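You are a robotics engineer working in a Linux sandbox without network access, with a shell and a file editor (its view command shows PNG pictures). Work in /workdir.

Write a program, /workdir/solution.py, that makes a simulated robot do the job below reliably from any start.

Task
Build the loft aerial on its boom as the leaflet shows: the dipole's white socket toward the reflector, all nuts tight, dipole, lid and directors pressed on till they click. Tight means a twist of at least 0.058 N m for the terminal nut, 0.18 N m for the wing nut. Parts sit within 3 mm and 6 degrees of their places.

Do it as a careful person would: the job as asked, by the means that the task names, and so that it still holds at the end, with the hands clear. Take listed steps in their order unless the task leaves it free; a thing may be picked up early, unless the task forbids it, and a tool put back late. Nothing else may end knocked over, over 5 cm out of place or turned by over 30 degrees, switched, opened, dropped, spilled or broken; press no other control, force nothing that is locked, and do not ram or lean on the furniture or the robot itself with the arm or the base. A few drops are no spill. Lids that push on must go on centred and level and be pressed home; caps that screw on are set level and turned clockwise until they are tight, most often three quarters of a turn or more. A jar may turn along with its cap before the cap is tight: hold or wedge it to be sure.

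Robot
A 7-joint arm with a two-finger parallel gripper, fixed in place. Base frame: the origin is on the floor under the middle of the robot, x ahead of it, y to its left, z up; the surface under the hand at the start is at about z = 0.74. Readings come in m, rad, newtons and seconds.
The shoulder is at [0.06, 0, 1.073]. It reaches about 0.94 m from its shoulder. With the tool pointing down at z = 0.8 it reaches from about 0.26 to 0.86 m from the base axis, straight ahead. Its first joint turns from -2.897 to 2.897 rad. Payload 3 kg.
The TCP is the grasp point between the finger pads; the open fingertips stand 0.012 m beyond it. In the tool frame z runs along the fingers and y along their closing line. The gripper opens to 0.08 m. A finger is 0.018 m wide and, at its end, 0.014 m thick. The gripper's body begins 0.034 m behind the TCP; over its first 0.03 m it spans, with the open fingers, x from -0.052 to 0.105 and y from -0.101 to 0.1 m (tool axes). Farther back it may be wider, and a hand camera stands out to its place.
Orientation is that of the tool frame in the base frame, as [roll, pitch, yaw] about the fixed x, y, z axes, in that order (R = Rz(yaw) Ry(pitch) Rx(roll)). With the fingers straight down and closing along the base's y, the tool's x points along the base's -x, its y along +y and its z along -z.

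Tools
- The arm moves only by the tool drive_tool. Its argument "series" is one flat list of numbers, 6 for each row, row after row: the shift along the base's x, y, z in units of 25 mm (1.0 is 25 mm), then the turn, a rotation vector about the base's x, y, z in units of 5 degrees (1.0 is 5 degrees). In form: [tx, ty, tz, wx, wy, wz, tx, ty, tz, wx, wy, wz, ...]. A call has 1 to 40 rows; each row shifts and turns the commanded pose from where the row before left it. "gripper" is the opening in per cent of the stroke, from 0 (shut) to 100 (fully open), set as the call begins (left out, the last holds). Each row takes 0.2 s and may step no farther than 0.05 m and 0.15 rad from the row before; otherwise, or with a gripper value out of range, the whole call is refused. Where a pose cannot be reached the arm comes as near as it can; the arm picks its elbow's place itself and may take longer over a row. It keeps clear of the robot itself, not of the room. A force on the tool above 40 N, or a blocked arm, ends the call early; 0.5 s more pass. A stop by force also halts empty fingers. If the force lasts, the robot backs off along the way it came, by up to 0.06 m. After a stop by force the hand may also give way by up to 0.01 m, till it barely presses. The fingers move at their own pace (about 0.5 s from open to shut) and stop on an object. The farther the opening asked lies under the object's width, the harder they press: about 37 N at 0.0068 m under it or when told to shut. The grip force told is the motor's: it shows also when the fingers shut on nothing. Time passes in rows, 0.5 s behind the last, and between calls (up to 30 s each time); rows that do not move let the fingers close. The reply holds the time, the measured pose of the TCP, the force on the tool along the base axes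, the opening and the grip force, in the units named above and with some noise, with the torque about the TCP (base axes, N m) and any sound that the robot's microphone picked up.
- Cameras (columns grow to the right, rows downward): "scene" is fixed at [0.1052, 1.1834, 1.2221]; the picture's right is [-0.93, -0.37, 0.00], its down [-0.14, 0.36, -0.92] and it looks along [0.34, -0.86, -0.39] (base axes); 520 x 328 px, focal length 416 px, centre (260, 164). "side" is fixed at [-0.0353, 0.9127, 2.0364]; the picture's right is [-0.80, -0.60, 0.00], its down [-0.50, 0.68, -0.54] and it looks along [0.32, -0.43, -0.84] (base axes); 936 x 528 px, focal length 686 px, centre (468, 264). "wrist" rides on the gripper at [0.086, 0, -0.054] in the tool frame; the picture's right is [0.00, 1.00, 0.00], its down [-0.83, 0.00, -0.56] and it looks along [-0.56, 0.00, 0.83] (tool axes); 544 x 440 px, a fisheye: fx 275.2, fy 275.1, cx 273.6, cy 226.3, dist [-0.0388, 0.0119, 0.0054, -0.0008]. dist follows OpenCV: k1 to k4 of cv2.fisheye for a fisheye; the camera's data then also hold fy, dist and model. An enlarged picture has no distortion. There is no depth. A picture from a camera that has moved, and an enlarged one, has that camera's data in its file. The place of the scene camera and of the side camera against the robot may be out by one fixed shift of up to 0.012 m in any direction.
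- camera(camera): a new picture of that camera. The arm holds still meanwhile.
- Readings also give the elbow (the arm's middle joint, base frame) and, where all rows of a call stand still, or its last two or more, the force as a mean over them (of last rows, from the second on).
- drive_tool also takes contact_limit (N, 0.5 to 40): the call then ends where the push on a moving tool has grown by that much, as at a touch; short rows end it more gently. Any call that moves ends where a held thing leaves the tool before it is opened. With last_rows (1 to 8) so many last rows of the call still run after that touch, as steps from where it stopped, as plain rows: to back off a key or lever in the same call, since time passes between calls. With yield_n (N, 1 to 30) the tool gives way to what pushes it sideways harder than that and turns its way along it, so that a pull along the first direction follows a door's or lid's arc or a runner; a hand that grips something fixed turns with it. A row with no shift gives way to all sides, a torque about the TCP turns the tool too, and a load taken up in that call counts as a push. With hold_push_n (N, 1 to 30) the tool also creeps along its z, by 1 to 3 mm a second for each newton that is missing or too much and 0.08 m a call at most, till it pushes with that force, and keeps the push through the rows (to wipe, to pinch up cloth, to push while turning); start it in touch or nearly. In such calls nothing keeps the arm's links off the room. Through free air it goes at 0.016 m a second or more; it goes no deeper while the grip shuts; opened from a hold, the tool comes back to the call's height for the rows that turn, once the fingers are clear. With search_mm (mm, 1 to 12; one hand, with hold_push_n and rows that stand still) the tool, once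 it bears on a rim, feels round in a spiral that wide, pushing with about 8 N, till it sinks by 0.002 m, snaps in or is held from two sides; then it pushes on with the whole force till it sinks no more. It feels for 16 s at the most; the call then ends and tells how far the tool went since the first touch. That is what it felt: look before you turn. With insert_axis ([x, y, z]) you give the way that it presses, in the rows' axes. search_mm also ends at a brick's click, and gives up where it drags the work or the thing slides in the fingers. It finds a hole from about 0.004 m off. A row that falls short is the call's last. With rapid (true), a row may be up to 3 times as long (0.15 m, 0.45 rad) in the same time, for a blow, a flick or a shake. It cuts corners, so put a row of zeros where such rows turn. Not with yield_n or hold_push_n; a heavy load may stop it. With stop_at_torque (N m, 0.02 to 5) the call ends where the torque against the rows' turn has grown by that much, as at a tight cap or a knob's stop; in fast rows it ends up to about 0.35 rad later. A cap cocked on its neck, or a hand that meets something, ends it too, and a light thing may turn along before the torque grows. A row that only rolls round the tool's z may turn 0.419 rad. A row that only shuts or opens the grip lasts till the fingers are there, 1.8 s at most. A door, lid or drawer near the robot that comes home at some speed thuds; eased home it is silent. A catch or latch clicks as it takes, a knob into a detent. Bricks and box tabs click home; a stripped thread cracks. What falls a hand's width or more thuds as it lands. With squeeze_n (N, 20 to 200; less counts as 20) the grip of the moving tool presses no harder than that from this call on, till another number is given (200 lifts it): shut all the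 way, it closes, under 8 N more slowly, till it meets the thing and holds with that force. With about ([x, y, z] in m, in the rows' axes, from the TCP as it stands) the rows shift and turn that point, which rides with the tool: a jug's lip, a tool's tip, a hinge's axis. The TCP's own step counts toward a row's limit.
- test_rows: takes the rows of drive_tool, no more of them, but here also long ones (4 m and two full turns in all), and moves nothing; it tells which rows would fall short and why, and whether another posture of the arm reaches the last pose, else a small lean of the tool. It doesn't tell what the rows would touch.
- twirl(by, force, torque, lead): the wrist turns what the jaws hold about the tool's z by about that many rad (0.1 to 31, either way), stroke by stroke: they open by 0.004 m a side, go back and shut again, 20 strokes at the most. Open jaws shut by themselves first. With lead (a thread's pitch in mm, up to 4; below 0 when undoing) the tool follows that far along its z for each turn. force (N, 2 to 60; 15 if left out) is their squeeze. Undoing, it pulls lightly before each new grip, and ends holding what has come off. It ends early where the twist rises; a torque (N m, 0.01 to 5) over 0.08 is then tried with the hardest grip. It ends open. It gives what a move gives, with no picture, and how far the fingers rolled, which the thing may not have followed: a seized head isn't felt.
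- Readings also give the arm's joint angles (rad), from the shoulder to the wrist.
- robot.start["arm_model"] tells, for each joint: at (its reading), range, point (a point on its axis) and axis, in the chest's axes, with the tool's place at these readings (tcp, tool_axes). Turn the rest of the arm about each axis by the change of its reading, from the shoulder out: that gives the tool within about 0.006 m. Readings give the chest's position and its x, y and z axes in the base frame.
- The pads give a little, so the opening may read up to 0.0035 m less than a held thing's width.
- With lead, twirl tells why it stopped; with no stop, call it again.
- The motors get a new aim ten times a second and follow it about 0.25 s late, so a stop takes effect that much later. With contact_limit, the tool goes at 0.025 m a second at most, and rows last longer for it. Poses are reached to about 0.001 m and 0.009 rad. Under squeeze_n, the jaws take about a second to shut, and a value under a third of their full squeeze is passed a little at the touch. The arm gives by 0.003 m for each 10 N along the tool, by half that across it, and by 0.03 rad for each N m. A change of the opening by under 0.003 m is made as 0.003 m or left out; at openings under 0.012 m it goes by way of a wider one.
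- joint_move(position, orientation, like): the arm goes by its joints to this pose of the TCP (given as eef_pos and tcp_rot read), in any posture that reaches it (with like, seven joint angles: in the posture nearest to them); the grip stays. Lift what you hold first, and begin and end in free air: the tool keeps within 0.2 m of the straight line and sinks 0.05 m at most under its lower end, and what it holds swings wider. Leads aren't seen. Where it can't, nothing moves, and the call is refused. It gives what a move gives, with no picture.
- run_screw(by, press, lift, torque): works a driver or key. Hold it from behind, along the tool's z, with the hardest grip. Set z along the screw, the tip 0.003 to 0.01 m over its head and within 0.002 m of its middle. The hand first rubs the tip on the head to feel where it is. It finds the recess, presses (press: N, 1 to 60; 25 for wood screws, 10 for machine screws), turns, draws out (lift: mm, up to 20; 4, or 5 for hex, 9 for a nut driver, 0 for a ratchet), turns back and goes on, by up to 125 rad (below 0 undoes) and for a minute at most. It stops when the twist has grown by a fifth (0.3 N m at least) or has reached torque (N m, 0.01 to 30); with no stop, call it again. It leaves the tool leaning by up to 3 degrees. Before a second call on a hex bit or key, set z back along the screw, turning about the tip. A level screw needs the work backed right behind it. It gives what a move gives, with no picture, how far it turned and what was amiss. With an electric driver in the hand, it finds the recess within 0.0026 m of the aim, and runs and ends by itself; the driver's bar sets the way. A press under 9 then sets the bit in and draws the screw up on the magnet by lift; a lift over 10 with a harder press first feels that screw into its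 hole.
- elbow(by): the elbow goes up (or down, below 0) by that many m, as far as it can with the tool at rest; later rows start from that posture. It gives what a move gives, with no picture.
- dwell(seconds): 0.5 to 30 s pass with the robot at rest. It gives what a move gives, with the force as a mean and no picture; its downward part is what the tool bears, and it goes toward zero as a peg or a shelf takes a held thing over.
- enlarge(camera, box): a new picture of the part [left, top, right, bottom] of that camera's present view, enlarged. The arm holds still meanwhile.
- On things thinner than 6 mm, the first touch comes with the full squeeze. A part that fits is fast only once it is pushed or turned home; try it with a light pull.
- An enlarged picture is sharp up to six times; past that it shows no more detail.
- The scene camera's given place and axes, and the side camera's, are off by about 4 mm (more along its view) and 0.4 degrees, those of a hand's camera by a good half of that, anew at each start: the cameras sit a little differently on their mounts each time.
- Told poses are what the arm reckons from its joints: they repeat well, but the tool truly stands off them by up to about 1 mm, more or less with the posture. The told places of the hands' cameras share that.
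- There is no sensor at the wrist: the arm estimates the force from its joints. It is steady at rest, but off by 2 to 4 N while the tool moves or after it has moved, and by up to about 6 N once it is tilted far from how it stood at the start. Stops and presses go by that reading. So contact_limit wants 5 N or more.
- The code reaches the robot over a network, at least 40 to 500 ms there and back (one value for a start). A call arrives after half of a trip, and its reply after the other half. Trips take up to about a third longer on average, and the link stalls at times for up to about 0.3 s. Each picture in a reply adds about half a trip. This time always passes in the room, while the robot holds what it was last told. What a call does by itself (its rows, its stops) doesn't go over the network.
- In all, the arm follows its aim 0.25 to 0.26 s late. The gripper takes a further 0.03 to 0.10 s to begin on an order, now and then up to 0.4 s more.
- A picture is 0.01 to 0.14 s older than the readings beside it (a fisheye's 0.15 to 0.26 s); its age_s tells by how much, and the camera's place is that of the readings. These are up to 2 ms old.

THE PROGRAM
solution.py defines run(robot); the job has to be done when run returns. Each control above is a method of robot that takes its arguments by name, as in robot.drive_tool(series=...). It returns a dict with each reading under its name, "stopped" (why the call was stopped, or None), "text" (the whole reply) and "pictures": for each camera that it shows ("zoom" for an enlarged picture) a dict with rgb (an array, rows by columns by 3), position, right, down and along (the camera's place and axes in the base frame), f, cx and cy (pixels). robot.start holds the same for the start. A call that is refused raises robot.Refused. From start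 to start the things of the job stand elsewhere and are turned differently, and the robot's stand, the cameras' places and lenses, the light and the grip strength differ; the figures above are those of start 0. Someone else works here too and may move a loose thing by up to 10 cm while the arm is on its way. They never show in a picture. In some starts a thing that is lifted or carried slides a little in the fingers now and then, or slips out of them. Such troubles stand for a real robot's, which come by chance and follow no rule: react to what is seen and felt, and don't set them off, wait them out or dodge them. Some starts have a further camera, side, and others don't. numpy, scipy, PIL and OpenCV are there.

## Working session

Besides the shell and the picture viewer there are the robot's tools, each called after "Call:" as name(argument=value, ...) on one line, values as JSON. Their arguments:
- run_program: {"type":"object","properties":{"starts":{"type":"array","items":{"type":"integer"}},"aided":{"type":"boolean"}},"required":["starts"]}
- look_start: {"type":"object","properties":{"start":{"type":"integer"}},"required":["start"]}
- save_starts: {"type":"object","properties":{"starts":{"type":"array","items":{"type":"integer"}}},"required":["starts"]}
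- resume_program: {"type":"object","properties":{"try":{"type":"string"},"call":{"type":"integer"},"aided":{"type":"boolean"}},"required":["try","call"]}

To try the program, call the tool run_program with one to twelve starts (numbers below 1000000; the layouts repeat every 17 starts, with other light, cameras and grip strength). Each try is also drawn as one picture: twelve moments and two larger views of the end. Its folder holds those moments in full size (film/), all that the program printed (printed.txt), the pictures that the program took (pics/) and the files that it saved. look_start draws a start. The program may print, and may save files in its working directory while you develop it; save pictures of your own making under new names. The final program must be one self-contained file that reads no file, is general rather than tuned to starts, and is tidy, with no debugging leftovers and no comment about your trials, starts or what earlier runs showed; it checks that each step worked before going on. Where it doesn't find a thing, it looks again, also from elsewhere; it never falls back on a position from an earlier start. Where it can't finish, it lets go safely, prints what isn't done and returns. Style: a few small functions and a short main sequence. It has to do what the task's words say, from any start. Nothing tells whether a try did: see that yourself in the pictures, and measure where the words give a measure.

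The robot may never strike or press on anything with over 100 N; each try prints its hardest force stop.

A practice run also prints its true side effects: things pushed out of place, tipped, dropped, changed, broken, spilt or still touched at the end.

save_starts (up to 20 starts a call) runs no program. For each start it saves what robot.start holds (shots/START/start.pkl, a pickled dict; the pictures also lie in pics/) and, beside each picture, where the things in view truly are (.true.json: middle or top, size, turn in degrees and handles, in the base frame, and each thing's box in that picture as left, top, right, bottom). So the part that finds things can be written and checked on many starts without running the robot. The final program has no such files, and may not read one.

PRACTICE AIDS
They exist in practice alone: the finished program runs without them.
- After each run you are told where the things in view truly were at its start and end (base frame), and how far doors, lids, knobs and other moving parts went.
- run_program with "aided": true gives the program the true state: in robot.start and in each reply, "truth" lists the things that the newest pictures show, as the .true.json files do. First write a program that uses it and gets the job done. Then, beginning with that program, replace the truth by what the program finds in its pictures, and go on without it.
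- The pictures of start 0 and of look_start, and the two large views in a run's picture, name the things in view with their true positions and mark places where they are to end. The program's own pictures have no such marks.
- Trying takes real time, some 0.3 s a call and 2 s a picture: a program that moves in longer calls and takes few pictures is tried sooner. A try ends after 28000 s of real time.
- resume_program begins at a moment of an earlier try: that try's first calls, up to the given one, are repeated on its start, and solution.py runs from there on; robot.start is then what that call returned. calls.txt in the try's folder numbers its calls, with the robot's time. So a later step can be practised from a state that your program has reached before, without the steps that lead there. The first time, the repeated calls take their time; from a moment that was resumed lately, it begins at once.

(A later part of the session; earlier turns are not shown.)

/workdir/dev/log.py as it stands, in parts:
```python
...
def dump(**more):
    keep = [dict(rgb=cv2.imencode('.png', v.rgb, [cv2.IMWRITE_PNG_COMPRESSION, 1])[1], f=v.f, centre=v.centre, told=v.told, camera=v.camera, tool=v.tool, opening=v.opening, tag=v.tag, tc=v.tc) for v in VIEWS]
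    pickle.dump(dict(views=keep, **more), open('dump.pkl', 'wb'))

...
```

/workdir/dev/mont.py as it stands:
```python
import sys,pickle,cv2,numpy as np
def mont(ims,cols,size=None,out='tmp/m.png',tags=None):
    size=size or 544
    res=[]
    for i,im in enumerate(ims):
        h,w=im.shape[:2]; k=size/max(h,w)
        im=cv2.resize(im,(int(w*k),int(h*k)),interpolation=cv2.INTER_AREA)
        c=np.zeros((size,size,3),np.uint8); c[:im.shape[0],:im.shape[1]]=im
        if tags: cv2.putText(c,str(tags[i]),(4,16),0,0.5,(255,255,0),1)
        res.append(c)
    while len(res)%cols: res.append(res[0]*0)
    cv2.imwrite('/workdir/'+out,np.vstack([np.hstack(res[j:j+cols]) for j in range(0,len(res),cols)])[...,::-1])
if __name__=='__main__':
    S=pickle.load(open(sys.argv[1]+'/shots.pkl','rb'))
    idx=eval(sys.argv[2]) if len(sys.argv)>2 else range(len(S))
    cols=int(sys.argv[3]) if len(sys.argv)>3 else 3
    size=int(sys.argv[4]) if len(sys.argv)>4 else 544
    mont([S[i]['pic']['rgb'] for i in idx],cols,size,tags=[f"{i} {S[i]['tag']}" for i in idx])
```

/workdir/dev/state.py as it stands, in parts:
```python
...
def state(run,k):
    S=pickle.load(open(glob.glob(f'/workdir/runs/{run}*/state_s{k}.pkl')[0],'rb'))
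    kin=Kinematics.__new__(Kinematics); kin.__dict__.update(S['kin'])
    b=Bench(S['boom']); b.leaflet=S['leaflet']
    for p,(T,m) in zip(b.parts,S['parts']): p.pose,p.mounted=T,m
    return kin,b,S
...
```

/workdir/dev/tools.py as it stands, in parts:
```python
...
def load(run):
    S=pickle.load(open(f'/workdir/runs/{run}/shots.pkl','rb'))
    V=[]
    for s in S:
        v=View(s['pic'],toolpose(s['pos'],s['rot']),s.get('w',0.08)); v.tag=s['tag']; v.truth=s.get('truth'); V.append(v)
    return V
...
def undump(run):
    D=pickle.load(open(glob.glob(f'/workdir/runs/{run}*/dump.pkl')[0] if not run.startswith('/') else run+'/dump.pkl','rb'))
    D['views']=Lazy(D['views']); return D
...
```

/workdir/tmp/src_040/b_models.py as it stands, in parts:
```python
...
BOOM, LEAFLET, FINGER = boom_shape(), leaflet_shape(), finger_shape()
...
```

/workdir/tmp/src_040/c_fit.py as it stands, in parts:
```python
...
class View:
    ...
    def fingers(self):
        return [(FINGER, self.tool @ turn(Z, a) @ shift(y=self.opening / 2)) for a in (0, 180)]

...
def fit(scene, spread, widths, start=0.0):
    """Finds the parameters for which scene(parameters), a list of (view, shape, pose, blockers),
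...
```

```bash
cd /workdir && sed -n 1480,1965p solution.py
```

```text
    return any(pickups(kinematics, ahead, part, part.pose, grasps, False))


# ---------------------------------------------------------------- looking for parts

def look_at(arm, bench, spot, reach, distance, side=Z, part=None):
    """A picture of a spot's surroundings, taken from a side given in the boom's axes."""
    room = bench.room()
    travel(arm, room, *viewpoint(arm, room, spot, distance, bench.table[:3, :3] @ side, bench.things(part)))
    return arm.look(spot, reach)


def find_leaflet(arm, bench):
    for side in ((0, -0.5, 1), (-0.4, -0.4, 1), (0.4, -0.4, 1), (0, -0.2, 1)):
        view = look_at(arm, bench, apply(bench.table, (0.2, 0.2, 0.08)), 0.33, 0.55, side)
        if (pose := spot_leaflet(view, bench)) is not None:
            return pose
    raise Trouble("the leaflet was not found")


def overhead_looks(bench):
    return [(apply(bench.table, (x, y, 0)), 0.24, 0.45, Z)
            for x, y in ((0.55, -0.05), (0.55, 0.17), (0.2, 0.12), (0.2, -0.07), (-0.15, -0.05), (-0.17, 0.17))]


def look_all_round(arm, bench, part, spot):
    """Looks for a part that may lie on or against other things, from all sides of a spot."""
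    views = []
    for side in (Z, *SLANTS):
        with contextlib.suppress(NoWay):
            views.append(look_at(arm, bench, np.r_[spot[:2], bench.boom[2, 3]], 0.17, 0.3, side, part))
    if len(views) > 1:
        find_in_space(views, bench, part, spot)


def survey(arm, bench, wanted, near=None):
    """Looks for the wanted parts: round a spot, over the whole table from above, up on the boom,
    and over the whole table from the sides."""
    def scan(looks):
        for look in looks:
            if any(part.pose is None for part in wanted):
                with contextlib.suppress(NoWay):
                    notice(look_at(arm, bench, *look), bench)

    spots = [] if near is None else [near]
    scan([(spot, 0.17, 0.33, side) for spot in spots for side in (Z, *SLANTS)] + overhead_looks(bench))
    for part, spot in itertools.product(wanted, spots + [apply(bench.boom, (x, 0, 0)) for x in (0.06, 0.33)]):
        if part.pose is None and part.tumbled:
            look_all_round(arm, bench, part, spot)
    scan((apply(bench.table, (x, y, 0)), 0.17, 0.33, side)
         for side in SLANTS for x in (-0.25, -0.02, 0.2, 0.42, 0.65) for y in (-0.08, 0.14))
    for part in wanted:
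        part.vain_searches += part.pose is None


def locate(arm, bench, part):
    """Measures a loose part from close by, and looks for it if it is not where it was."""
    kind, alike = part.kind, next(kinds for kinds in LOOK_ALIKES if part.kind in kinds)
    for _ in range(5):
        if part.pose is None:
            survey(arm, bench, [part], part.last_spot)
        if part.pose is None:
            break
        if part.leans:
            return
        side = next(part.slants) if part.tumbled else SLANTS[0] if kind is WING_NUT else Z
        view = look_at(arm, bench, part.middle, kind.radius + 0.03, 0.17 + kind.radius, side, part)
        found = identify(view, bench, bench.things(part), alike, [kind] if part.tumbled else [], part.middle, 0.02)
        as_before = found.edges > 0.7 and gap(found.pose, part.pose)[0] < 6 * MM
        good = found.kind is kind and (found.sure or as_before)
        if part.tumbled and not (good and found.edges > 0.75):
            look_all_round(arm, bench, part, part.middle)
        if part.leans:
            return
        if good:
            part.pose, part.glimpsed, part.tumbled = found.pose, False, part.tumbled and not upright(found.pose)
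            return
        part.lose(part.middle)
        part.tumbled = True
        notice(view, bench)
    raise Trouble(f"the {kind.name} was not found")


def corners(part, pose):
    return apply(pose, box(*zip(part.shape.low, part.shape.high)))


# ---------------------------------------------------------------- taking and putting down

SLIDES = ([shift(z=z * MM) for z in (0, 4, 8, 12, 16)] + [shift(x=x * MM) for x in (-8, -4, 4, 8)]
          + [turn(Y, angle) for angle in (-12, -6, 6, 12)])


def holding(arm, grasp):
    """Whether the fingers press on something about as wide as the hold."""
    narrowest = 0.3 * MM if grasp.hold.rough else max(0.3 * MM, grasp.hold.width - 5.5 * MM)
    return narrowest < arm.opening < grasp.hold.width + 2 * MM and arm.reading["grip_force"] > 5


def in_hand(view, part, blockers):
    """The tool's pose in the frame of the part that it holds, as a view shows it, and the share of
    the part's edges that bear this out. The part may have slid."""
    def fitted(slide):
        def pose(values):
            return view.tool @ slide @ nudge(values) @ inv(part.grasp.tool)

        spread = (1.0 * MM, 0.4 * MM, 0.8 * MM, 0.008, 0.01, 0.012)
        values, share = fit(lambda at: [(view, part.shape, pose(at), view.hand() + blockers)], spread, (1.5, 0.8, 0.4, 0.2))
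        return inv(pose(values)) @ view.tool, share

    fits = [fitted(slide) for slide in SLIDES]
    held, share = max(fits, key=lambda found: found[1] + 0.1 * (found is fits[0]))
    return held, share


def approach(arm, bench, part, station, opening):
    """Brings the hand to just above a part, looks at the part once more unless it is hidden from
    there, and corrects the station by what it sees."""
    bench.in_work, others = part, bench.things(part)
    part.failures.append(station.tool)
    arm.grip(opening)
    travel(arm, bench.room(), station.empty[-1], station.posture)
    view = arm.look(corners(part, part.pose), 0.006)
    if in_view(view, part.kind, part.pose, others) > 0.5:
        pose, share = max((refine(view, part.kind, part.pose, others, reach, 1.5) for reach in (2.0, 4.5)), key=lambda found: found[1])
        if share < 0.42:
            raise Trouble(f"the {part.kind.name} is not where it was")
        change = pose @ inv(part.pose)
        station.follow(np.r_[(change @ station.tool - station.tool)[:2, 3], 0, rotvec(change)[2]])
        part.pose = pose


def level_wings(arm, bench, part, station):
    """Presses both wings of a wing nut down, so that it lies level on their tips."""
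    approach(arm, bench, part, station, 0.017)
    if arm.move(*station.empty[-2::-1], contact_limit=8):
        arm.move(shift(z=-1.5 * MM) @ station.tool, step=0.001, contact_limit=5)
    arm.move(*station.empty, contact_limit=12)
    part.pose = on_wing_tips(bench.table, part.pose)


def take(arm, bench, part, grasp, source):
    """Grips a part and lifts it."""
    approach(arm, bench, part, source, grasp.opening)
    kind, pose = part.kind, part.pose
    if arm.move(*source.empty[-2::-1], contact_limit=8):
        arm.settle(source.tool, contact_limit=8)
    if gap(arm.tool, source.tool)[0] > 2.5 * MM:
        arm.move(*source.empty[1:], contact_limit=12)
        raise Bump(f"the fingers were stopped short of the {kind.name}")
    if not arm.grip(0, squeeze_n=60):
        arm.move(shift(z=MM) @ arm.aim)
        arm.grip(0)
    grasp.tool = inv(pose) @ arm.tool
    if not holding(arm, grasp):
        let_go(arm, part, grasp, source, pose)
        raise Trouble(f"the grip on the {kind.name} missed")
    part.grasp, part.source = grasp, source
    if not arm.move(*source.laden, step=0.01, contact_limit=12) or not holding(arm, grasp):
        raise Trouble(f"the {kind.name} did not come up with the hand")


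def let_go(arm, part, grasp, station, pose):
    arm.grip(grasp.opening)
    part.pose, part.grasp = pose, None
    back = inv(station.tool) @ arm.tool
    arm.move(*(T @ back for T in station.empty[1:]), contact_limit=12)


def carry(arm, bench, part, goal, posture):
    """Takes a part that has just been lifted away from the table's edge, and then to a goal."""
    room, load = bench.room(part), (part.shape, inv(part.grasp.tool))
    inward = off_the_edge(arm.kinematics, room, part.source, [(hand_shape(round(arm.opening / MM)), np.eye(4)), load])
    if inward is part.source.laden[-1] or arm.move(inward, step=0.02):
        travel(arm, room, goal, posture, [load])
    if arm.reading["stopped"] or not holding(arm, part.grasp):
        raise Trouble(f"the {part.kind.name} has left the fingers")


def lower(arm, station):
    """Lowers what the hand holds to a station at the table, and tells how far short of it it stopped."""
    if arm.move(*station.laden[-2::-1], contact_limit=8):
        arm.move(station.tool, step=0.002, contact_limit=6)
    return gap(arm.tool, station.tool)[0]


def slid_onto_table(arm, bench, part):
    """Whether the camera shows the held part standing on the table, lower in the fingers than it was."""
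    view = arm.look(corners(part, arm.tool @ inv(part.grasp.tool)), 0.02)
    held, share = in_hand(view, part, bench.things(part))
    return share > 0.5 and bench.room(part).over_table(part.shape, arm.tool @ inv(held)) < 5 * MM


def prepare(arm, bench, part):
    """Makes one move toward the part's standing upright where it can be taken for mounting."""
    if station := plan_levelling(arm.kinematics, bench.room(part), part):
        return level_wings(arm, bench, part, station)
    moved, plan = plan_progress(arm.kinematics, bench, part)
    if moved is not part:
        locate(arm, bench, moved)
        plan = plan_preparation(arm.kinematics, bench, moved, part)
    if not plan:
        part.failures.clear()
        raise Trouble(f"the hand cannot get at the {part.kind.name}")
    grasp, source, target, settled = plan
    take(arm, bench, moved, grasp, source)
    carry(arm, bench, moved, target.laden[-1], target.posture)
    early = bool(lower(arm, target) > (max(0.025, moved.kind.radius) if moved.leans or grasp.hold.rough else 0.005))
    if early and not slid_onto_table(arm, bench, moved):
        raise Bump(f"the {moved.kind.name} touched down early")
    let_go(arm, moved, grasp, target, settled)
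    moved.failures.clear()
    moved.tumbled, moved.leans, moved.glimpsed = moved.tumbled or early or grasp.hold.rough, False, True
    if moved is not part:
        locate(arm, bench, moved)


def withdraw(arm):
    """Sets down whatever the hand still holds, right where it is, and takes the hand clear of the work."""
    if arm.opening > 0.3 * MM and arm.reading["grip_force"] > 5:
        arm.move(shift(z=TABLE_Z - arm.aim[2, 3]) @ arm.aim, step=0.01, contact_limit=6)
        arm.grip(arm.opening + 0.008)
    arm.move(raised(arm.aim, TABLE_Z + 0.25), contact_limit=15)


def put_back(arm, bench, part):
    """Returns the held part to where it was taken or, if there is no way there, sets it down on the spot."""
    for _ in range(3):
        with contextlib.suppress(Trouble):
            arm.move(raised(arm.aim, min(arm.aim[2, 3] + 0.04, bench.boom[2, 3] + 0.08)), contact_limit=15)
            travel(arm, bench.room(part), part.source.laden[-1], part.source.posture, [(part.shape, inv(part.grasp.tool))])
            lower(arm, part.source)
            return let_go(arm, part, part.grasp, part.source, part.pose)
    return withdraw(arm)


def recover(arm, bench, bumped):
    """Gets the hand free and empty after trouble, and looks for the part that was in work; after a
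    bump, at all the others too."""
    part = bench.in_work
    if part.grasp and arm.opening > 0.3 * MM:
        put_back(arm, bench, part)
    if part.pose is not None:
        part.lose(np.r_[arm.tool[:2, 3], bench.table[2, 3]] if part.grasp else part.middle)
    part.tumbled = True
    arm.move(shift(z=0.04) @ arm.aim, contact_limit=15)
    for look in overhead_looks(bench) * bumped:
        notice(look_at(arm, bench, *look), bench)
    survey(arm, bench, [other for other in bench.missing() if other is part or not other.vain_searches], part.last_spot)


# ---------------------------------------------------------------- mounting

def seat_offset(view, bench, part):
    """How far sideways the boom and what is on it appear from where they are reckoned to be."""
    fixed = [(BOOM, bench.boom)] + [(other.shape, other.pose) for other in bench.parts if other.mounted]
    front = view.hand() + [(part.shape, view.tool @ inv(part.grasp.tool))]

    def scene(values):
        things = [(shape, shift(*values) @ T) for shape, T in fixed]
        return [(view, *thing, front + [other for other in things if other is not thing]) for thing in things]

    values, share = fit(scene, (1.0 * MM, 1.0 * MM, 0.8 * MM), (1.5, 0.8, 0.4, 0.2))
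    return shift(*values[:2])


def line_up(arm, bench, part, seat, posture):
    """Carries the part to above its seat, measures both there and lines them up. Returns the seat's pose."""
    room = bench.room(part)
    clear = next((z for z in np.arange(0.01, 0.08, 0.002) if room.around(part.shape, shift(z=z) @ seat) > 0.006), 0.08)
    carry(arm, bench, part, shift(z=clear + 0.01) @ seat @ part.grasp.tool, posture)
    stretch = [seat[:3, 3] + 0.055 * s * bench.boom[:3, 0] for s in SIDES]
    body = np.clip(corners(part, arm.tool @ inv(part.grasp.tool)), seat[:3, 3] - 0.06, seat[:3, 3] + 0.09)
    view = arm.look(np.vstack([stretch, body]), 0.004)
    held, share = in_hand(view, part, bench.things(part))
    distance, angle = gap(held, part.grasp.tool)
    if share < 0.45 or distance > 4.5 * MM or angle > 3:
        raise Trouble(f"the {part.kind.name} has shifted in the fingers")
    part.grasp.tool = held
    seat = seat_offset(view, bench, part) @ seat
    for z in sorted({clear - 0.003, min(clear - 0.003, 0.015)}, reverse=True):
        if not arm.settle(shift(z=z) @ seat @ held, inv(held)[:3, 3], contact_limit=8):
            break
    return seat


def height(arm, part, seat):
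    return (arm.tool @ inv(part.grasp.tool) - seat)[2, 3]


def feel_in(arm, push):
    arm.drive([], rest=5, hold_push_n=push, search_mm=3)


def lower_home(arm, part, seat):
    """Lets a part down over its studs."""
    for _ in range(5):
        arm.move(shift(z=-height(arm, part, seat) - 3 * MM) @ arm.aim, step=0.003, contact_limit=6)
        if height(arm, part, seat) < 5.5 * MM:
            return
        feel_in(arm, 10)
        if height(arm, part, seat) > 10 * MM:
            along_boom = (inv(seat) @ arm.tool @ inv(part.grasp.tool))[0, 3]
            arm.move(shift(z=2 * MM) @ arm.aim, shift(*2 * MM * Z - along_boom * seat[:3, 0]) @ arm.aim, contact_limit=6)
    raise Trouble(f"the {part.kind.name} does not go over its stud")


def press_on(arm, part, seat):
    """Presses a part on till it clicks or, with no click heard, withstands a light pull."""
    snaps = arm.snaps
    for push in (25, 30, 30):
        feel_in(arm, push)
        left = height(arm, part, seat)
        if left < 8 * MM and arm.snaps > snaps:
            return
        if left < 2.5 * MM and not arm.move(shift(z=0.008) @ arm.aim, step=0.001, contact_limit=8):
            return
    raise Trouble(f"the {part.kind.name} did not click")


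def set_on_thread(arm, part, seat):
    feel_in(arm, 6)
    if not 2.5 * MM < height(arm, part, seat) < 9.6 * MM:
        raise Trouble(f"the {part.kind.name} missed its stud")


def rolled(T, degrees, step):
    return [T @ turn(Z, angle) for angle in np.linspace(0, degrees, int(abs(degrees) / step) + 2)[1:]]


def stroke(arm, end):
    """Rolls the hand on to an end pose. True if the nut stops it twice at the same place."""
    def left():
        return (heading(arm.aim[:3, 0]) - heading(end[:3, 0]) + 60) % 360 - 60

    stopped_at = np.inf
    while not arm.drive(rolled(end @ turn(Z, -left()), left(), 5.5), stop_at_torque=0.45):
        gained, stopped_at = stopped_at - left(), left()
        arm.drive(rolled(arm.aim, -12, 5))
        if gained < 12:
            return True
    return False


def screw_on_wing_nut(arm, part, seat):
    """Starts the nut in the grip, then turns it by its wings with half-open fingers, stroke by stroke."""
    set_on_thread(arm, part, seat)
    arm.drive(rolled(arm.aim, min(200, np.degrees(arm.kinematics.high[6] - 0.35 - arm.joints[6])), 12), hold_push_n=4)
    end = pointing_down(apply(seat, (0, 0, 0.019)), heading(-arm.tool[:3, 0]))
    arm.grip(0.02)
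    part.grasp, part.pose, back = None, seat, 180
    for count in range(24):
        above = shift(z=0.022) @ end
        left = (heading(arm.aim[:3, 0]) - heading(end[:3, 0]) + 60) % 360 - 60
        arm.drive(between(arm.aim, above @ turn(Z, -left), 0.012) + rolled(above @ turn(Z, -left), left - back, 22))
        if not arm.move(end @ turn(Z, -back), step=0.01, contact_limit=8):
            back = 40 + (back - 100) % 180
        elif stroke(arm, end):
            return
        else:
            back = 220
    raise Trouble("the wing nut did not come tight")


def screw_on_terminal_nut(arm, part, seat):
    """Twirls the nut down till the twist stops it twice at the same place or, with the fingers
    slipping at the end of its thread, three times running."""
    set_on_thread(arm, part, seat)
    part.grasp, part.pose, turned, stops = None, seat, 0.0, 0
    for _ in range(9):
        reading = arm.call("twirl", by=20, force=20, torque=0.08, lead=0.65 * (turned < 42))
        roll = abs(float(re.search(r"fingers rolled: (\S+)", reading["text"])[1]))
        turned, stops = turned + roll, (stops + 1) * ("twist" in (reading["stopped"] or ""))
        if (stops and roll < 0.3) or (stops > 2 and turned > 42):
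            arm.call("twirl", by=0.5, force=20, torque=0.11)
            return
    raise Trouble("the terminal nut did not come tight")


FASTENERS = {REFLECTOR: lower_home, BOARD: lower_home, WING_NUT: screw_on_wing_nut, TERMINAL_NUT: screw_on_terminal_nut}


def release(arm, bench, part):
    """Opens the fingers as far as there is room, if they are still shut, and lifts the hand."""
    if part.grasp:
        width, room = round(part.grasp.hold.width / MM), bench.room(part)
        openings = [w for w in (width + 12, width + 8) if w <= 80 and room.around(hand_shape(w), arm.tool) > 1.5 * MM]
        arm.grip((openings + [width + 4])[0] * MM)
    part.grasp, above = None, shift(z=0.045) @ arm.aim
    if not any(arm.move(above, step=0.01, contact_limit=12) for _ in range(3)):
        raise Trouble(f"the fingers are caught on the {part.kind.name}")


def seated(view, bench, part):
    """Whether the view shows the part on its seat."""
    kind, blockers = part.kind, view.hand() + bench.things(part)
    spread = (1.5 * MM,) * 3 + (0.02, 0.02, 1.0 if kind is WING_NUT else 0.02)
    values, share = fit(lambda at: [(view, part.shape, about_middle(kind, part.pose, at), blockers)], spread, (1.5, 0.8, 0.4, 0.3))
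    return share > 0.5 and np.linalg.norm(values[:3]) < 3 * MM and np.linalg.norm(values[3:5]) < np.radians(4)


def inspect(arm, bench, part):
    """Makes sure of a mounted part from where the hand is, or else from other sides."""
    if not seated(arm.look(corners(part, part.pose)), bench, part):
        views = (look_at(arm, bench, part.middle, part.kind.radius + 0.01, 0.15 + part.kind.radius, side, part)
                 for side in ((0.4, -0.7, 1), (0.7, 0.3, 1), Z))
        if not any(seated(view, bench, part) for view in views):
            raise Trouble(f"the {part.kind.name} is not on its seat")


def mount(arm, bench, part, grasp, source, seat, posture):
    take(arm, bench, part, grasp, source)
    seat = line_up(arm, bench, part, seat, posture)
    FASTENERS.get(part.kind, press_on)(arm, part, seat)
    release(arm, bench, part)
    part.pose, part.mounted = bench.seat(part), True
    if part.kind is WING_NUT:
        part.pose = part.pose @ turn(Z, heading(arm.tool[:3, 0]) - heading(bench.boom[:3, 0]) + 30)
    inspect(arm, bench, part)


# ---------------------------------------------------------------- the job

def advance(arm, bench, part):
    """Mounts the part if it stands ready, else makes one move toward that."""
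    locate(arm, bench, part)
    room = bench.room(part)
    for margin in () if part.leans else MARGINS:
        if plan := plan_mount(arm.kinematics, bench, room, part, part.pose, margin):
            return mount(arm, bench, part, *plan)
    return prepare(arm, bench, part)


def rescue(arm, bench, part):
    """Moves a part out of the way of what is yet to be mounted."""
    locate(arm, bench, part)
    if not stays_in_reach(arm.kinematics, bench, part):
        prepare(arm, bench, part)


def attempt(action, arm, bench, part):
    bench.in_work = part
    try:
        action(arm, bench, part)
    except Trouble as trouble:
        print(f"Starting again: {trouble}.")
        for _ in range(3):
            with contextlib.suppress(Trouble):
                return recover(arm, bench, isinstance(trouble, Bump))


def do_step(arm, bench, part):
    for later in bench.parts[bench.parts.index(part) + 1:]:
        for _ in range(4):
            if later.pose is not None and (later.glimpsed or not stays_in_reach(arm.kinematics, bench, later)):
                attempt(rescue, arm, bench, later)
    for _ in range(20):
        attempt(advance, arm, bench, part)
        if part.mounted:
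            return
        if part.vain_searches > 2:
            break
    raise Trouble(f"the {part.kind.name} could not be mounted")


def look_round(arm):
    """Finds the boom, the leaflet and the parts."""
    bench = Bench(find_boom(arm))
    calibrate(arm, bench)
    bench.leaflet = find_leaflet(arm, bench)
    survey(arm, bench, bench.parts)
    return bench


def run(robot):
    arm, done = Arm(robot), 0
    try:
        bench = look_round(arm)
        for part in bench.parts:
            do_step(arm, bench, part)
            done += 1
        print("The aerial is built.")
    except Trouble as trouble:
        print(f"Stopped: {trouble}. Not mounted: {', '.join(kind.name for kind, _ in STEPS[done:])}.")
    with contextlib.suppress(Trouble):
        withdraw(arm)
```

```bash
cd /workdir && grep -n "log(" src/*.py | grep -v "np.log" | cut -c1-200; ls runs | tail -15; grep -h "calib" runs/04*/printed.txt runs/03[5-9]*/printed.txt | cut -c1-160 | head -50
```

```text
src/e_bench.py:112:                if margin < 0.016: log('   narrow', margin, middle[-1][2, 3])
src/e_bench.py:140:        if follow is by_joints: log('   by joints', arm.joints, posture)
src/f_find.py:162:    log('   hyp', [(s.kind.name[:3], round(np.degrees(np.arccos(np.clip(s.pose[2, 2], -1, 1)))), round(57 * s.pose[2, 0]), round(float(s.area * 1e4), 1), round(float(s.quality), 2), 
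src/f_find.py:173:    log('leaflet', found.quality, found.in_sight, share, check(SHEET, pose))
src/f_find.py:211:            if share <= 0.5: log('FORGET', part.kind.name, share, check(part.kind, part.pose))
src/f_find.py:224:            log('   try', found.kind.name, found.sure, found.quality, found.in_sight, found.edges, apply(inv(bench.table), spots[0])[:2])
src/f_find.py:228:                log('found', found.kind.name, found.quality, found.in_sight, found.edges, check(found.kind, found.pose))
src/f_find.py:302:        if share > 0.55: log('   space', kind.name, round(share, 2), round(weight), round(over_table * 1000, 1), round(from_things * 1000, 1), 'seen', round(np.mean([in_view(view, ki
src/h_handle.py:33:    log('ROUND', len(VIEWS) - 1, part.kind.name, 'LEANS' * part.leans, part.pose is not None and check(part.kind, part.pose))
src/h_handle.py:44:                log('survey', len(VIEWS) - 1, 'missing', [part.kind.name for part in bench.missing()])
src/h_handle.py:70:        log('locate', len(VIEWS) - 1, kind.name, 'as', found.kind.name, found.sure, 'q', found.quality, 'sight', found.in_sight, 'edges', found.edges, 'moved', np.linalg.norm(apply(
src/h_handle.py:115:    log('in hand', len(VIEWS) - 1, part.kind.name, share, (inv(held) @ part.grasp.tool)[:3, 3] * 1000, np.degrees(rotvec(inv(held) @ part.grasp.tool)), check(part.kind, view.tool @
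src/h_handle.py:129:        log('standoff', len(VIEWS) - 1, share, (pose - part.pose)[:3, 3] * 1000, gap(pose, part.pose)[1], check(part.kind, pose))
src/h_handle.py:139:    log('LEVEL')
src/h_handle.py:143:    log('pressed', (arm.tool - station.tool)[:3, 3] * 1000)
src/h_handle.py:161:    log('gripped', arm.opening * 1000, grasp.hold.width * 1000, (arm.tool - source.tool)[:3, 3] * 1000)
src/h_handle.py:191:    log('down', (arm.tool - station.tool)[:3, 3] * 1000)
src/h_handle.py:214:    log('PREP', moved.kind.name, 'hold', 'rough' if grasp.hold.rough else moved.kind.holds.index(grasp.hold), 'twist', grasp.hold.twist, 'margin', grasp.margin, 'lean', np.degrees(
src/i_mount.py:15:    log('seat', share, values @ view.tool[:3, :3] * 1000)
src/i_mount.py:40:    log('   where', (inv(seat) @ arm.tool @ inv(part.grasp.tool))[:3, 3] * 1000)
src/i_mount.py:91:        log('   torque stop at', left())
src/i_mount.py:113:            log('   tight after', count + 1)
src/i_mount.py:154:    log('seated', len(VIEWS) - 1, kind.name, share, values[:3] * 1000, np.degrees(values[3:]), check(kind, part.pose))
src/i_mount.py:168:    log('MOUNT', part.kind.name, 'hold', part.kind.holds.index(grasp.hold), 'margin', grasp.margin, 'q7', posture[6])
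src/j_main.py:28:        log('TROUBLE', trouble)
039_start271
039_start272
039_start273
040_start274
040_start275
040_start276
040_start277
040_start278
040_start279
040_start280
040_start281
040_start282
040_start283
040_start284
040_start285
```

```bash
cd /workdir && cat dev/main.py dev/log.py; awk 'length > 130' solution.py | wc -l; awk 'length > 120' solution.py | wc -l; awk '{ if (length > m) m = length } END { print m }' solution.py
```

```text
_run, _do_step = run, do_step
def do_step(arm, bench, part):
    k = bench.parts.index(part)
    save_state(arm, bench, f's{k}'); log('==== STEP', k, part.kind.name, 't', arm.reading['time'])
    _do_step(arm, bench, part)
def run(robot):
    robot = watch(robot)
    try:
        _run(robot)
    except Exception:
        log(traceback.format_exc()); print('EXCEPTION')
    log('END calls', CALLS[0])
    dump()

import pickle, time, traceback
LOG = open('log.txt', 'w')
VIEWS = []
def log(*a):
    print(*[np.round(np.asarray(x, float), 4).tolist() if isinstance(x, (np.ndarray, np.floating)) else (round(x, 4) if isinstance(x, float) else x) for x in a], file=LOG, flush=True)
class Kept:
    def __init__(s, v): s.__dict__.update({k: getattr(v, k) for k in ('rgb', 'f', 'centre', 'told', 'camera', 'tool', 'opening', 'tag', 'tc')})
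_picture = Arm.picture
def picture(self, box):
    v = _picture(self, box); v.joints = self.joints; v.tag = ''; v.tc = self.table_colour; VIEWS.append(Kept(v)); return v
Arm.picture = picture
_call = Arm.call
SKIP = ('time','eef_pos','tcp_rot','contact_force','wrist_torque','gripper_width','grip_force','joint angles','elbow','chest position','chest axes',"joints allow a turn about the tool's z of",'truth','mean force')
NCALL = [0]
def call(self, name, **k):
    r = _call(self, name, **k)
    extra = [l for l in r['text'].split('\n') if l.split(':')[0] not in SKIP and l.strip()]
    kk = {a: (len(b) // 6 if a == 'series' else b) for a, b in k.items() if a not in ('position', 'orientation', 'like')}
    log('   >', r['time'], name, kk, 'p', r['eef_pos'], 'F', r['contact_force'], 'Tz', r['wrist_torque'][2], 'w', r['gripper_width'], r['grip_force'], r['stopped'] or '', extra or '')
    return r
Arm.call = call
def dump(**more):
    keep = [dict(rgb=cv2.imencode('.png', v.rgb, [cv2.IMWRITE_PNG_COMPRESSION, 1])[1], f=v.f, centre=v.centre, told=v.told, camera=v.camera, tool=v.tool, opening=v.opening, tag=v.tag, tc=v.tc) for v in VIEWS]
    pickle.dump(dict(views=keep, **more), open('dump.pkl', 'wb'))

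TRUTH = {}
LAST = []
CALLS = [0]
class Watch:
    def __init__(s, robot): s.robot = robot
    def __getattr__(s, k):
        f = getattr(s.robot, k)
        if not callable(f) or isinstance(f, type): return f
        def g(**a):
            r = f(**a); CALLS[0] += 1
            if r.get('time', 0) > 4500: raise RuntimeError('practice time is up')
            if k == 'enlarge':
                LAST[:] = r.get('truth') or []
                for x in LAST: TRUTH[(x['name'], tuple(x['centre']))] = x
            return r
        return g
watch = Watch
NAMES = {'red director': 'long director', 'yellow director': 'medium director', 'blue director': 'short director', 'lid': 'junction lid', 'dipole': 'folded dipole', 'reflector': 'reflector screen'}
def check(kind, T):
    c = apply(T, kind.middle); xs = [x for x in LAST if x['name'] == NAMES.get(kind.name, kind.name)]
    if not xs: return ''
    x = min(xs, key=lambda x: np.linalg.norm(c - x['centre']))
    return f"[true d {((c - x['centre']) * 1000).round(1).tolist()} tilt {x['tilt']} yaw {x['yaw']} vs {heading(np.cross(T[:3, 1], Z)) if kind not in (WING_NUT, TERMINAL_NUT) else heading(T[:3, 0]):.1f}]"
def save_state(arm, bench, name):
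    pickle.dump(dict(boom=bench.boom, leaflet=bench.leaflet, parts=[(p.pose, p.mounted) for p in bench.parts], kin=arm.kinematics.__dict__, lens={k: v for k, v in arm.lens.items()},
                     told_mount=arm.told_mount, correction=arm.correction, tc=arm.table_colour, calls=CALLS[0]), open(f'state_{name}.pkl', 'wb'))
    log('STATE', name, 'calls', CALLS[0], 'views', len(VIEWS))
def load_state(robot, path):
    S = pickle.load(open(path, 'rb')); arm = Arm.__new__(Arm); arm.robot, arm.reading = robot, robot.start
    arm.kinematics = Kinematics.__new__(Kinematics); arm.kinematics.__dict__.update(S['kin'])
    arm.aim, arm.lens, arm.told_mount, arm.correction, arm.table_colour = arm.tool, S['lens'], S['told_mount'], S['correction'], S['tc']
    arm.snaps = 0
    bench = Bench(S['boom']); bench.leaflet = S['leaflet']; CALLS[0] = S['calls']
    for p, (T, m) in zip(bench.parts, S['parts']): p.pose, p.mounted = T, m
    return arm, bench
6
28
135
```

```bash
cd /workdir && cat dev/tools.py | head -60; cat dev/state.py; ls dev; ls runs/040_start274 | head -40
```

```text
import sys,pickle,glob,json,time
sys.path.insert(0,'/workdir/dev')
from mont import mont
for _f in sorted(glob.glob('/workdir/src/[a-y]_*.py')): exec(compile(open(_f).read(),_f,'exec'))
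np.set_printoptions(precision=4,suppress=True,linewidth=160)
def toolpose(p,r):
    T=shift(*p); T[:3,:3]=Rotation.from_euler('xyz',r).as_matrix(); return T
def load(run):
    S=pickle.load(open(f'/workdir/runs/{run}/shots.pkl','rb'))
    V=[]
    for s in S:
        v=View(s['pic'],toolpose(s['pos'],s['rot']),s.get('w',0.08)); v.tag=s['tag']; v.truth=s.get('truth'); V.append(v)
    return V
def mkview(s):
    T=s['told']
    v=View(dict(rgb=cv2.imdecode(s['rgb'],1),f=s['f'],cx=s['centre'][0]+.5,cy=s['centre'][1]+.5,position=T[:3,3],right=T[:3,0],down=T[:3,1],along=T[:3,2]),s['tool'],s['opening'],s.get('tc'))
    v.camera=s['camera']; v.tag=s['tag']; return v
class Lazy:
    def __init__(s,raw): s.raw=raw; s.c={}
    def __len__(s): return len(s.raw)
    def __getitem__(s,i):
        if isinstance(i,slice): return [s[k] for k in range(*i.indices(len(s)))]
        if i not in s.c: s.c[i]=mkview(s.raw[i])
        return s.c[i]
def undump(run):
    D=pickle.load(open(glob.glob(f'/workdir/runs/{run}*/dump.pkl')[0] if not run.startswith('/') else run+'/dump.pkl','rb'))
    D['views']=Lazy(D['views']); return D
def truth(n):
    d={}
    for f in glob.glob(f'/workdir/shots/{n%17}/pics/*.true.json'):
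        for x in json.load(open(f))['things']: d[(x['name'],tuple(x['centre']))]=x
    return list(d.values())
def draw(view,items,k=1,gamma=0.75):
    im=cv2.resize((255*(view.rgb/255.)**gamma).astype('u1'),None,fx=k,fy=k,interpolation=cv2.INTER_CUBIC)
    for shape,T,bl in items:
        idx=outline(view,shape,T,bl,5000)
        for p in (view.project(apply(T,shape.points[idx]))+0.5)*k-0.5:
            cv2.circle(im,(int(p[0]*16),int(p[1]*16)),9,(255,0,255),-1,cv2.LINE_AA,4)
    return im
def data(n):
    D=undump(f'01[0-2]_start{n}'); D['boom'],C=pickle.load(open(f'/workdir/tmp/cal{n}.pkl','rb'))
    tc=np.median([mkview(s).middle_colour for s in D['views'].raw[D['n0']:D['n0']+6]],0)
    for s in D['views'].raw: s['camera']=s['told']@C; s['tc']=tc
    return D

KIND={'long director':LONG,'medium director':MEDIUM,'short director':SHORT,'matching board':BOARD,'terminal nut':TERMINAL_NUT,'wing nut':WING_NUT,'junction lid':LID,'folded dipole':DIPOLE,'reflector screen':REFLECTOR,'aerial leaflet':SHEET}
def err(kind,T,x):
    d=(apply(T,kind.middle)-x['centre'])*1000
    tilt=np.degrees(np.arccos(np.clip(T[2,2],-1,1)))
    return d,tilt
LOGGED=[]
def log(*a): LOGGED.append(a)
def check(*a): return ''
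exec(open('/workdir/dev/tools.py').read())
class FakeArm:
    pass
def state(run,k):
    S=pickle.load(open(glob.glob(f'/workdir/runs/{run}*/state_s{k}.pkl')[0],'rb'))
    kin=Kinematics.__new__(Kinematics); kin.__dict__.update(S['kin'])
    b=Bench(S['boom']); b.leaflet=S['leaflet']
    for p,(T,m) in zip(b.parts,S['parts']): p.pose,p.mounted=T,m
    return kin,b,S
def plot(b,extra=(),k=700):
    im=np.full((int(0.75*k),int(1.4*k),3),255,'u1')
    P=lambda p:(np.c_[p[:,0]+0.5,0.5-p[:,1]]*k)
    for (s,T),c in [(t,(60,60,60)) for t in b.things()[:1]]+[(t,(200,200,200)) for t in b.things()[1:2]]+[(t,(30,30,220)) for t in b.things()[2:]]+[(t,(220,30,30)) for t in extra]:
        for so in s.solids: cv2.polylines(im,[cv2.convexHull(P(apply(inv(b.table)@T,so)).astype('i4'))],True,c)
    r=P(apply(inv(b.table),[(0.06,0,0)]))[0].astype(int)
    for R in (0.8,0.9): cv2.circle(im,tuple(r.tolist()),int(R*k),(0,160,0))
    return im
base.py
brief.sh
build.sh
cal0.py
cal1.py
cal2.py
cal3.py
cal4.py
cal5.py
cal6.py
cal7.py
calls.sh
col.py
e1.py
e10.py
e11.py
e2.py
e3.py
e4.py
e5.py
e6.py
e7.py
e8.py
e9.py
final.sh
fing0.py
fing1.py
fing2.py
inject.py
inject2.py
leaf.py
log.py
main.py
mech.py
mkposes.py
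mont.py
ortho.py
recal.py
shapefit.py
show.sh
st_drop.py
st_turn.py
state.py
sub.py
t_boom.py
t_close.py
t_dist.py
t_ik.py
t_loc.py
t_p2.py
t_p3.py
t_p4.py
t_plan.py
t_r2.py
t_rest.py
t_so.py
t_space.py
t_survey.py
t_travel.py
t_under.py
t_why.py
tools.py
tri.py
v1.py
calls.txt
dump.pkl
film
film.png
log.txt
pics
printed.txt
solution.py
state_s0.pkl
state_s1.pkl
state_s10.pkl
state_s11.pkl
state_s12.pkl
state_s13.pkl
state_s2.pkl
state_s3.pkl
state_s4.pkl
state_s5.pkl
state_s6.pkl
state_s7.pkl
state_s8.pkl
state_s9.pkl
```

```bash
cd /workdir && cat > dev/t_cal.py <<'EOF'
exec(open('/workdir/dev/state.py').read())
import os
for d in sorted(glob.glob('/workdir/runs/0[34][0-9]_start*')):
    run=os.path.basename(d)
    if not os.path.exists(d+'/state_s0.pkl') or not os.path.exists(d+'/dump.pkl') or int(run[:3])<37: continue
    S=pickle.load(open(d+'/state_s0.pkl','rb')); D=undump(run); raw=D['views'].raw
    n=sum(s['tc'] is None for s in raw)
    vs=D['views'][n-8:n]; views,fingers=vs[:6],vs[6:]
    def scene(values):
        for view in vs: view.camera=view.told@S['correction']
        return ([(view, BOOM, S['boom'], view.fingers()) for view in views]+[(view, FINGER, T, []) for view in fingers for _, T in view.fingers()])
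    v,share=fit(scene,(1e-6,),(0.1,))
    print(run,n,round(share,2),flush=True)
EOF
OMP_NUM_THREADS=1 timeout 550 python3 dev/t_cal.py
```

```text
037_start241 9 0.85
037_start242 9 0.85
037_start243 9 0.86
037_start244 9 0.85
037_start245 9 0.87
037_start246 9 0.84
037_start247 9 0.83
037_start248 9 0.88
037_start249 9 0.83
037_start250 9 0.87
037_start251 9 0.84
037_start252 9 0.86
038_start253 9 0.88
038_start254 9 0.88
038_start255 9 0.89
038_start256 9 0.83
039_start257 9 0.86
039_start258 9 0.86
039_start259 9 0.89
039_start260 9 0.86
039_start262 9 0.89
039_start265 9 0.91
039_start266 9 0.86
039_start267 9 0.82
039_start270 9 0.88
039_start271 9 0.88
039_start272 9 0.87
039_start273 9 0.86
040_start274 9 0.83
040_start275 9 0.87
040_start276 9 0.89
040_start277 9 0.88
040_start278 9 0.87
040_start279 9 0.84
040_start280 9 0.82
040_start281 9 0.87
040_start282 9 0.82
040_start283 9 0.83
040_start284 9 0.86
040_start285 9 0.85
```

```bash
cd /workdir && cat dev/brief.sh; grep -nE "TROUBLE|PREP|STEP|gripped" runs/040_start277/log.txt | cut -c1-230 | head -40; cat tmp/bite.py; cat dev/t_plan.py
```

```text
#!/bin/bash
# brief.sh RUN : the log without calls, numbers shortened
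grep -v '^   >' /workdir/runs/*$1*/log.txt | grep -vE "   try|   hyp|   roll|SWING|STATE" | sed -E 's/([0-9]\.[0-9]{2})[0-9]+/\1/g; s/ director//g; s/terminal nut/tnut/g; s/matching //g; s/true d //' | cut -c1-${2:-170}
72:==== STEP 0 reflector t 69.7
78:PREP wing nut hold 4 twist 0.0 margin 0.007 lean 0.0 0.0 to [0.5468, 0.1213] tilt [90.0, 90.0]
89:gripped 29.2 30.3 [-0.1146, -0.2521, -0.4908]
118:PREP dipole hold 0 twist 0.0 margin 0.007 lean 0.0 0.0 to [-0.181, 0.0191] tilt [0.0, 0.0]
126:gripped 69.8 69.6 [-0.1131, -0.0914, -0.2908]
144:PREP matching board hold rough twist 20.1324 margin 0.007 lean -18.0 -18.0 to [0.715, 0.025] tilt [0.0, 0.0]
149:TROUBLE the matching board is not where it was
161:PREP matching board hold rough twist 34.4477 margin 0.007 lean -40.0 -40.0 to [0.175, -0.155] tilt [0.0, 0.0]
174:gripped 0.0 43.6934 [-0.2667, 0.0466, 0.4316]
177:TROUBLE the grip on the matching board missed
190:PREP matching board hold rough twist 27.8235 margin 0.007 lean -50.0 -50.0 to [0.415, -0.155] tilt [0.0, 0.0]
209:gripped 0.0 40.4544 [0.1703, -0.0346, 0.3014]
212:TROUBLE the grip on the matching board missed
228:PREP matching board hold rough twist 27.9704 margin 0.007 lean -50.0 -50.0 to [0.415, -0.155] tilt [0.0, 0.0]
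249:gripped 0.0 40.4728 [0.3791, 0.334, -0.3986]
252:TROUBLE the grip on the matching board missed
268:PREP terminal nut hold 7 twist 0.0 margin 0.007 lean -40.0 -40.0 to [0.4237, -0.1775] tilt [90.0, 90.0]
279:gripped 17.6 18.0 [0.0114, 0.4205, -0.3684]
298:PREP lid hold 1 twist 0.0 margin 0.0025 lean -18.0 -18.0 to [0.715, 0.025] tilt [0.0, 0.0]
310:gripped 69.7 69.6 [0.3977, 0.2287, 0.0592]
339:gripped 1.8 2.0 [0.0939, 0.0547, 0.1092]
363:==== STEP 1 wing nut t 466.0
368:PREP matching board hold 0 twist 0.0 margin 0.007 lean -40.0 -40.0 to [-0.185, -0.095] tilt [0.0, 0.0]
378:gripped 13.0 14.0 [-0.2769, 0.6033, 0.7316]
398:PREP wing nut hold 1 twist 0.0 margin 0.007 lean 34.0 -51.5 to [0.155, -0.135] tilt [121.0, 0.0]
410:gripped 32.4 34.2 [-0.1011, -0.1727, -0.172]
435:gripped 12.8 13.8 [-0.1894, -0.276, 0.1092]
505:==== STEP 2 dipole t 790.7
522:gripped 69.8 69.6 [-1.1288, -0.1941, 0.1092]
539:==== STEP 3 matching board t 838.9
553:gripped 13.0 14.0 [-0.0672, -0.2773, -0.3408]
574:==== STEP 4 terminal nut t 881.5
580:PREP terminal nut hold 6 twist 0.0 margin 0.007 lean 34.0 -48.0 to [-0.165, -0.055] tilt [90.0, 0.0]
591:gripped 12.8 14.0 [-0.0564, -0.3398, -0.1966]
617:gripped 12.8 14.0 [-0.0746, -0.2798, -0.0408]
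638:==== STEP 5 terminal nut t 1153.2
643:PREP terminal nut hold 6 twist 0.0 margin 0.007 lean 30.0 -48.0 to [-0.165, -0.055] tilt [90.0, 0.0]
651:gripped 12.8 14.0 [0.2662, -0.0298, 0.0536]
677:gripped 12.4 14.0 [-0.744, 0.3404, -0.3408]
697:==== STEP 6 lid t 1397.4
exec(open('/workdir/dev/state.py').read())
import re
rows=[]
for d in sorted(glob.glob('runs/039_*')+glob.glob('runs/040_*'))[int(sys.argv[1])::2]:
    L=open(d+'/log.txt').read().split('\n'); V=None
    for i,l in enumerate(L):
        if not(l.startswith('PREP') and 'rough' in l): continue
        j=next((j for j in range(i+1,len(L)) if L[j].startswith(('gripped','TROUBLE'))))
        if L[j].startswith('TROUBLE'): continue
        so=next((x for x in L[i:j] if x.startswith('standoff')),None)
        loc=next(x for x in L[i::-1] if x.startswith('locate'))
        if not so: continue
        V=V or undump(d[5:])['views']; kin,b,S=state(d[5:],0)
        kind=next(k for k in KINDS if l[5:].startswith(k.name))
        v=V[int(so.split()[1])]; vl=V[int(loc.split()[1])]
        p=next(np.array(eval(re.search(r' p (\[.*?\])',x)[1])) for x in L[j::-1] if 'contact_limit' in x)
        tool=v.tool.copy(); tool[:3,3]=p
        dv=vl.camera[:3,:3]@np.r_[(np.array(vl.rgb.shape[1::-1])/2-vl.centre)/vl.f,1]; spot=vl.eye+dv*(0.75-vl.eye[2])/dv[2]
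        f=identify(vl,b,b.fixtures(),(kind,),[],spot,0.02)
        pose=max((refine(v,kind,f.pose,b.fixtures(),r,1.5) for r in (2,4.5)),key=lambda x:x[1])[0]
        q=apply(inv(tool)@pose,np.vstack([kind.shape.cloud,kind.shape.points]))*1000
        depth=np.minimum(8.65-np.abs(q[:,0]),8-q[:,2]); depth[q[:,2]<-20]=-9
        nxt=next((x for x in L[j:] if x.startswith(('TROUBLE','PREP','MOUNT'))),'')
        m=re.match(r'PREP (\w+).*twist (\S+) margin (\S+) lean (\S+)',l)
        print(d[-3:],m[1][:5],'tw %.0f l %.0f'%(float(m[2]),float(m[4])),L[j].split()[1],L[j].split()[2][:4],'max %.1f'%depth.max(),[round(np.ptp(q[depth>t,1])) if (depth>t).any() else 0 for t in (-3,0,2,4)],' '.join(nxt.split()[-2:]) if nxt.startswith('TROUBLE') else '',flush=True)
exec(open('/workdir/dev/tools.py').read())
LAY=pickle.load(open('/workdir/tmp/layouts.pkl','rb'))
def make(n):
    L=LAY[n]; b=Bench(L['boom']); b.leaflet=L['leaflet']
    for name,T in L['parts']:
        next(p for p in b.parts if p.kind.name==name and p.pose is None).pose=T
    return b,Kinematics(L['start'])
def lean(T): return round(np.degrees(np.arcsin(-T[2,0])))
def prep(kin,b,p,out,tag):
    r=plan_progress(kin,b,p)
    if r[0] is not p: tag='!!other:'+tag
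    p,r=r
    if not r: out.append(f'!!{tag}FAIL {p.kind.name} {apply(inv(b.table),p.pose[:3,3])[:2].round(3)} up={upright(p.pose)}'); return False
    g,s,d,T=r
    side=np.linalg.norm(((s.laden[1]-s.laden[0])*[[1],[1],[0],[0]])[:3,3])
    out.append(f"{tag}{p.kind.name[:3]}{b.parts.index(p)}({lean(s.tool)}>{lean(d.tool)}{' rough' if g.hold.rough else ' h%d'%p.kind.holds.index(g.hold)}{' side%d'%(side*1000) if side>0 else ''}{' tight' if g.margin<0.005 else ''}{' tw%d'%g.hold.twist if g.hold.rough else ''})")
    p.pose=T; return True
def sim(n,rng=None):
    b,kin=make(n); out=[]; t=time.time(); ok=True
    if rng is not None:
        for p in rng.choice(b.parts,4,replace=False):
            for _ in range(50):
                a=rng.uniform(0,2*np.pi); d=rng.uniform(0.03,0.1); T=about_middle(p.kind,p.pose,np.r_[d*np.cos(a),d*np.sin(a),0,0,0,rng.normal(0,0.3)])
                q=apply(inv(b.table)@T,p.shape.corners)
                if b.room(p).around(p.shape,T)>0.008 and q[:,1].min()>-0.21 and q[:,1].max()<0.3 and np.linalg.norm(T[:2,3])<max(0.9,np.linalg.norm(p.pose[:2,3])): p.pose=T; break
    for k,p in enumerate(b.parts):
        if p.kind in (REFLECTOR,DIPOLE,LONG,MEDIUM,SHORT) and k in (0,2,7):
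            for o in b.parts[k+1:]:
                if not stays_in_reach(kin,b,o): prep(kin,b,o,out,'early:')
        for _ in range(7):
            m=next(filter(None,(plan_mount(kin,b,b.room(p),p,p.pose,mg) for mg in MARGINS)),None)
            if m: break
            if not prep(kin,b,p,out,''): break
        if not m: ok=False; out.append('!!NOMOUNT '+p.kind.name)
        p.pose=b.seat(p); p.mounted=True
    return ok,out,time.time()-t
if __name__=='__main__':
    for n in eval(sys.argv[1]):
        ok,out,t=sim(n%17,np.random.default_rng(n) if n>=17 else None)
        print(n,ok,len(out),round(t),' '.join(o for o in out if len(sys.argv)>2 or '!!' in o),flush=True)
def plot(b,extra=(),k=700):
    im=np.full((int(0.75*k),int(1.4*k),3),255,'u1')
    P=lambda p:(np.c_[p[:,0]+0.5,0.5-p[:,1]]*k)
    for (s,T),c in [(t,(60,60,60)) for t in b.things()[:1]]+[(t,(200,200,200)) for t in b.things()[1:2]]+[(t,(30,30,220)) for t in b.things()[2:]]+[(t,(220,30,30)) for t in extra]:
        for so in s.solids: cv2.polylines(im,[cv2.convexHull(P(apply(inv(b.table)@T,so)).astype('i4'))],True,c)
    r=P(apply(inv(b.table),[(0.06,0,0)]))[0].astype(int)
    for R in (0.8,0.9): cv2.circle(im,tuple(r.tolist()),int(R*k),(0,160,0))
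    return im
```

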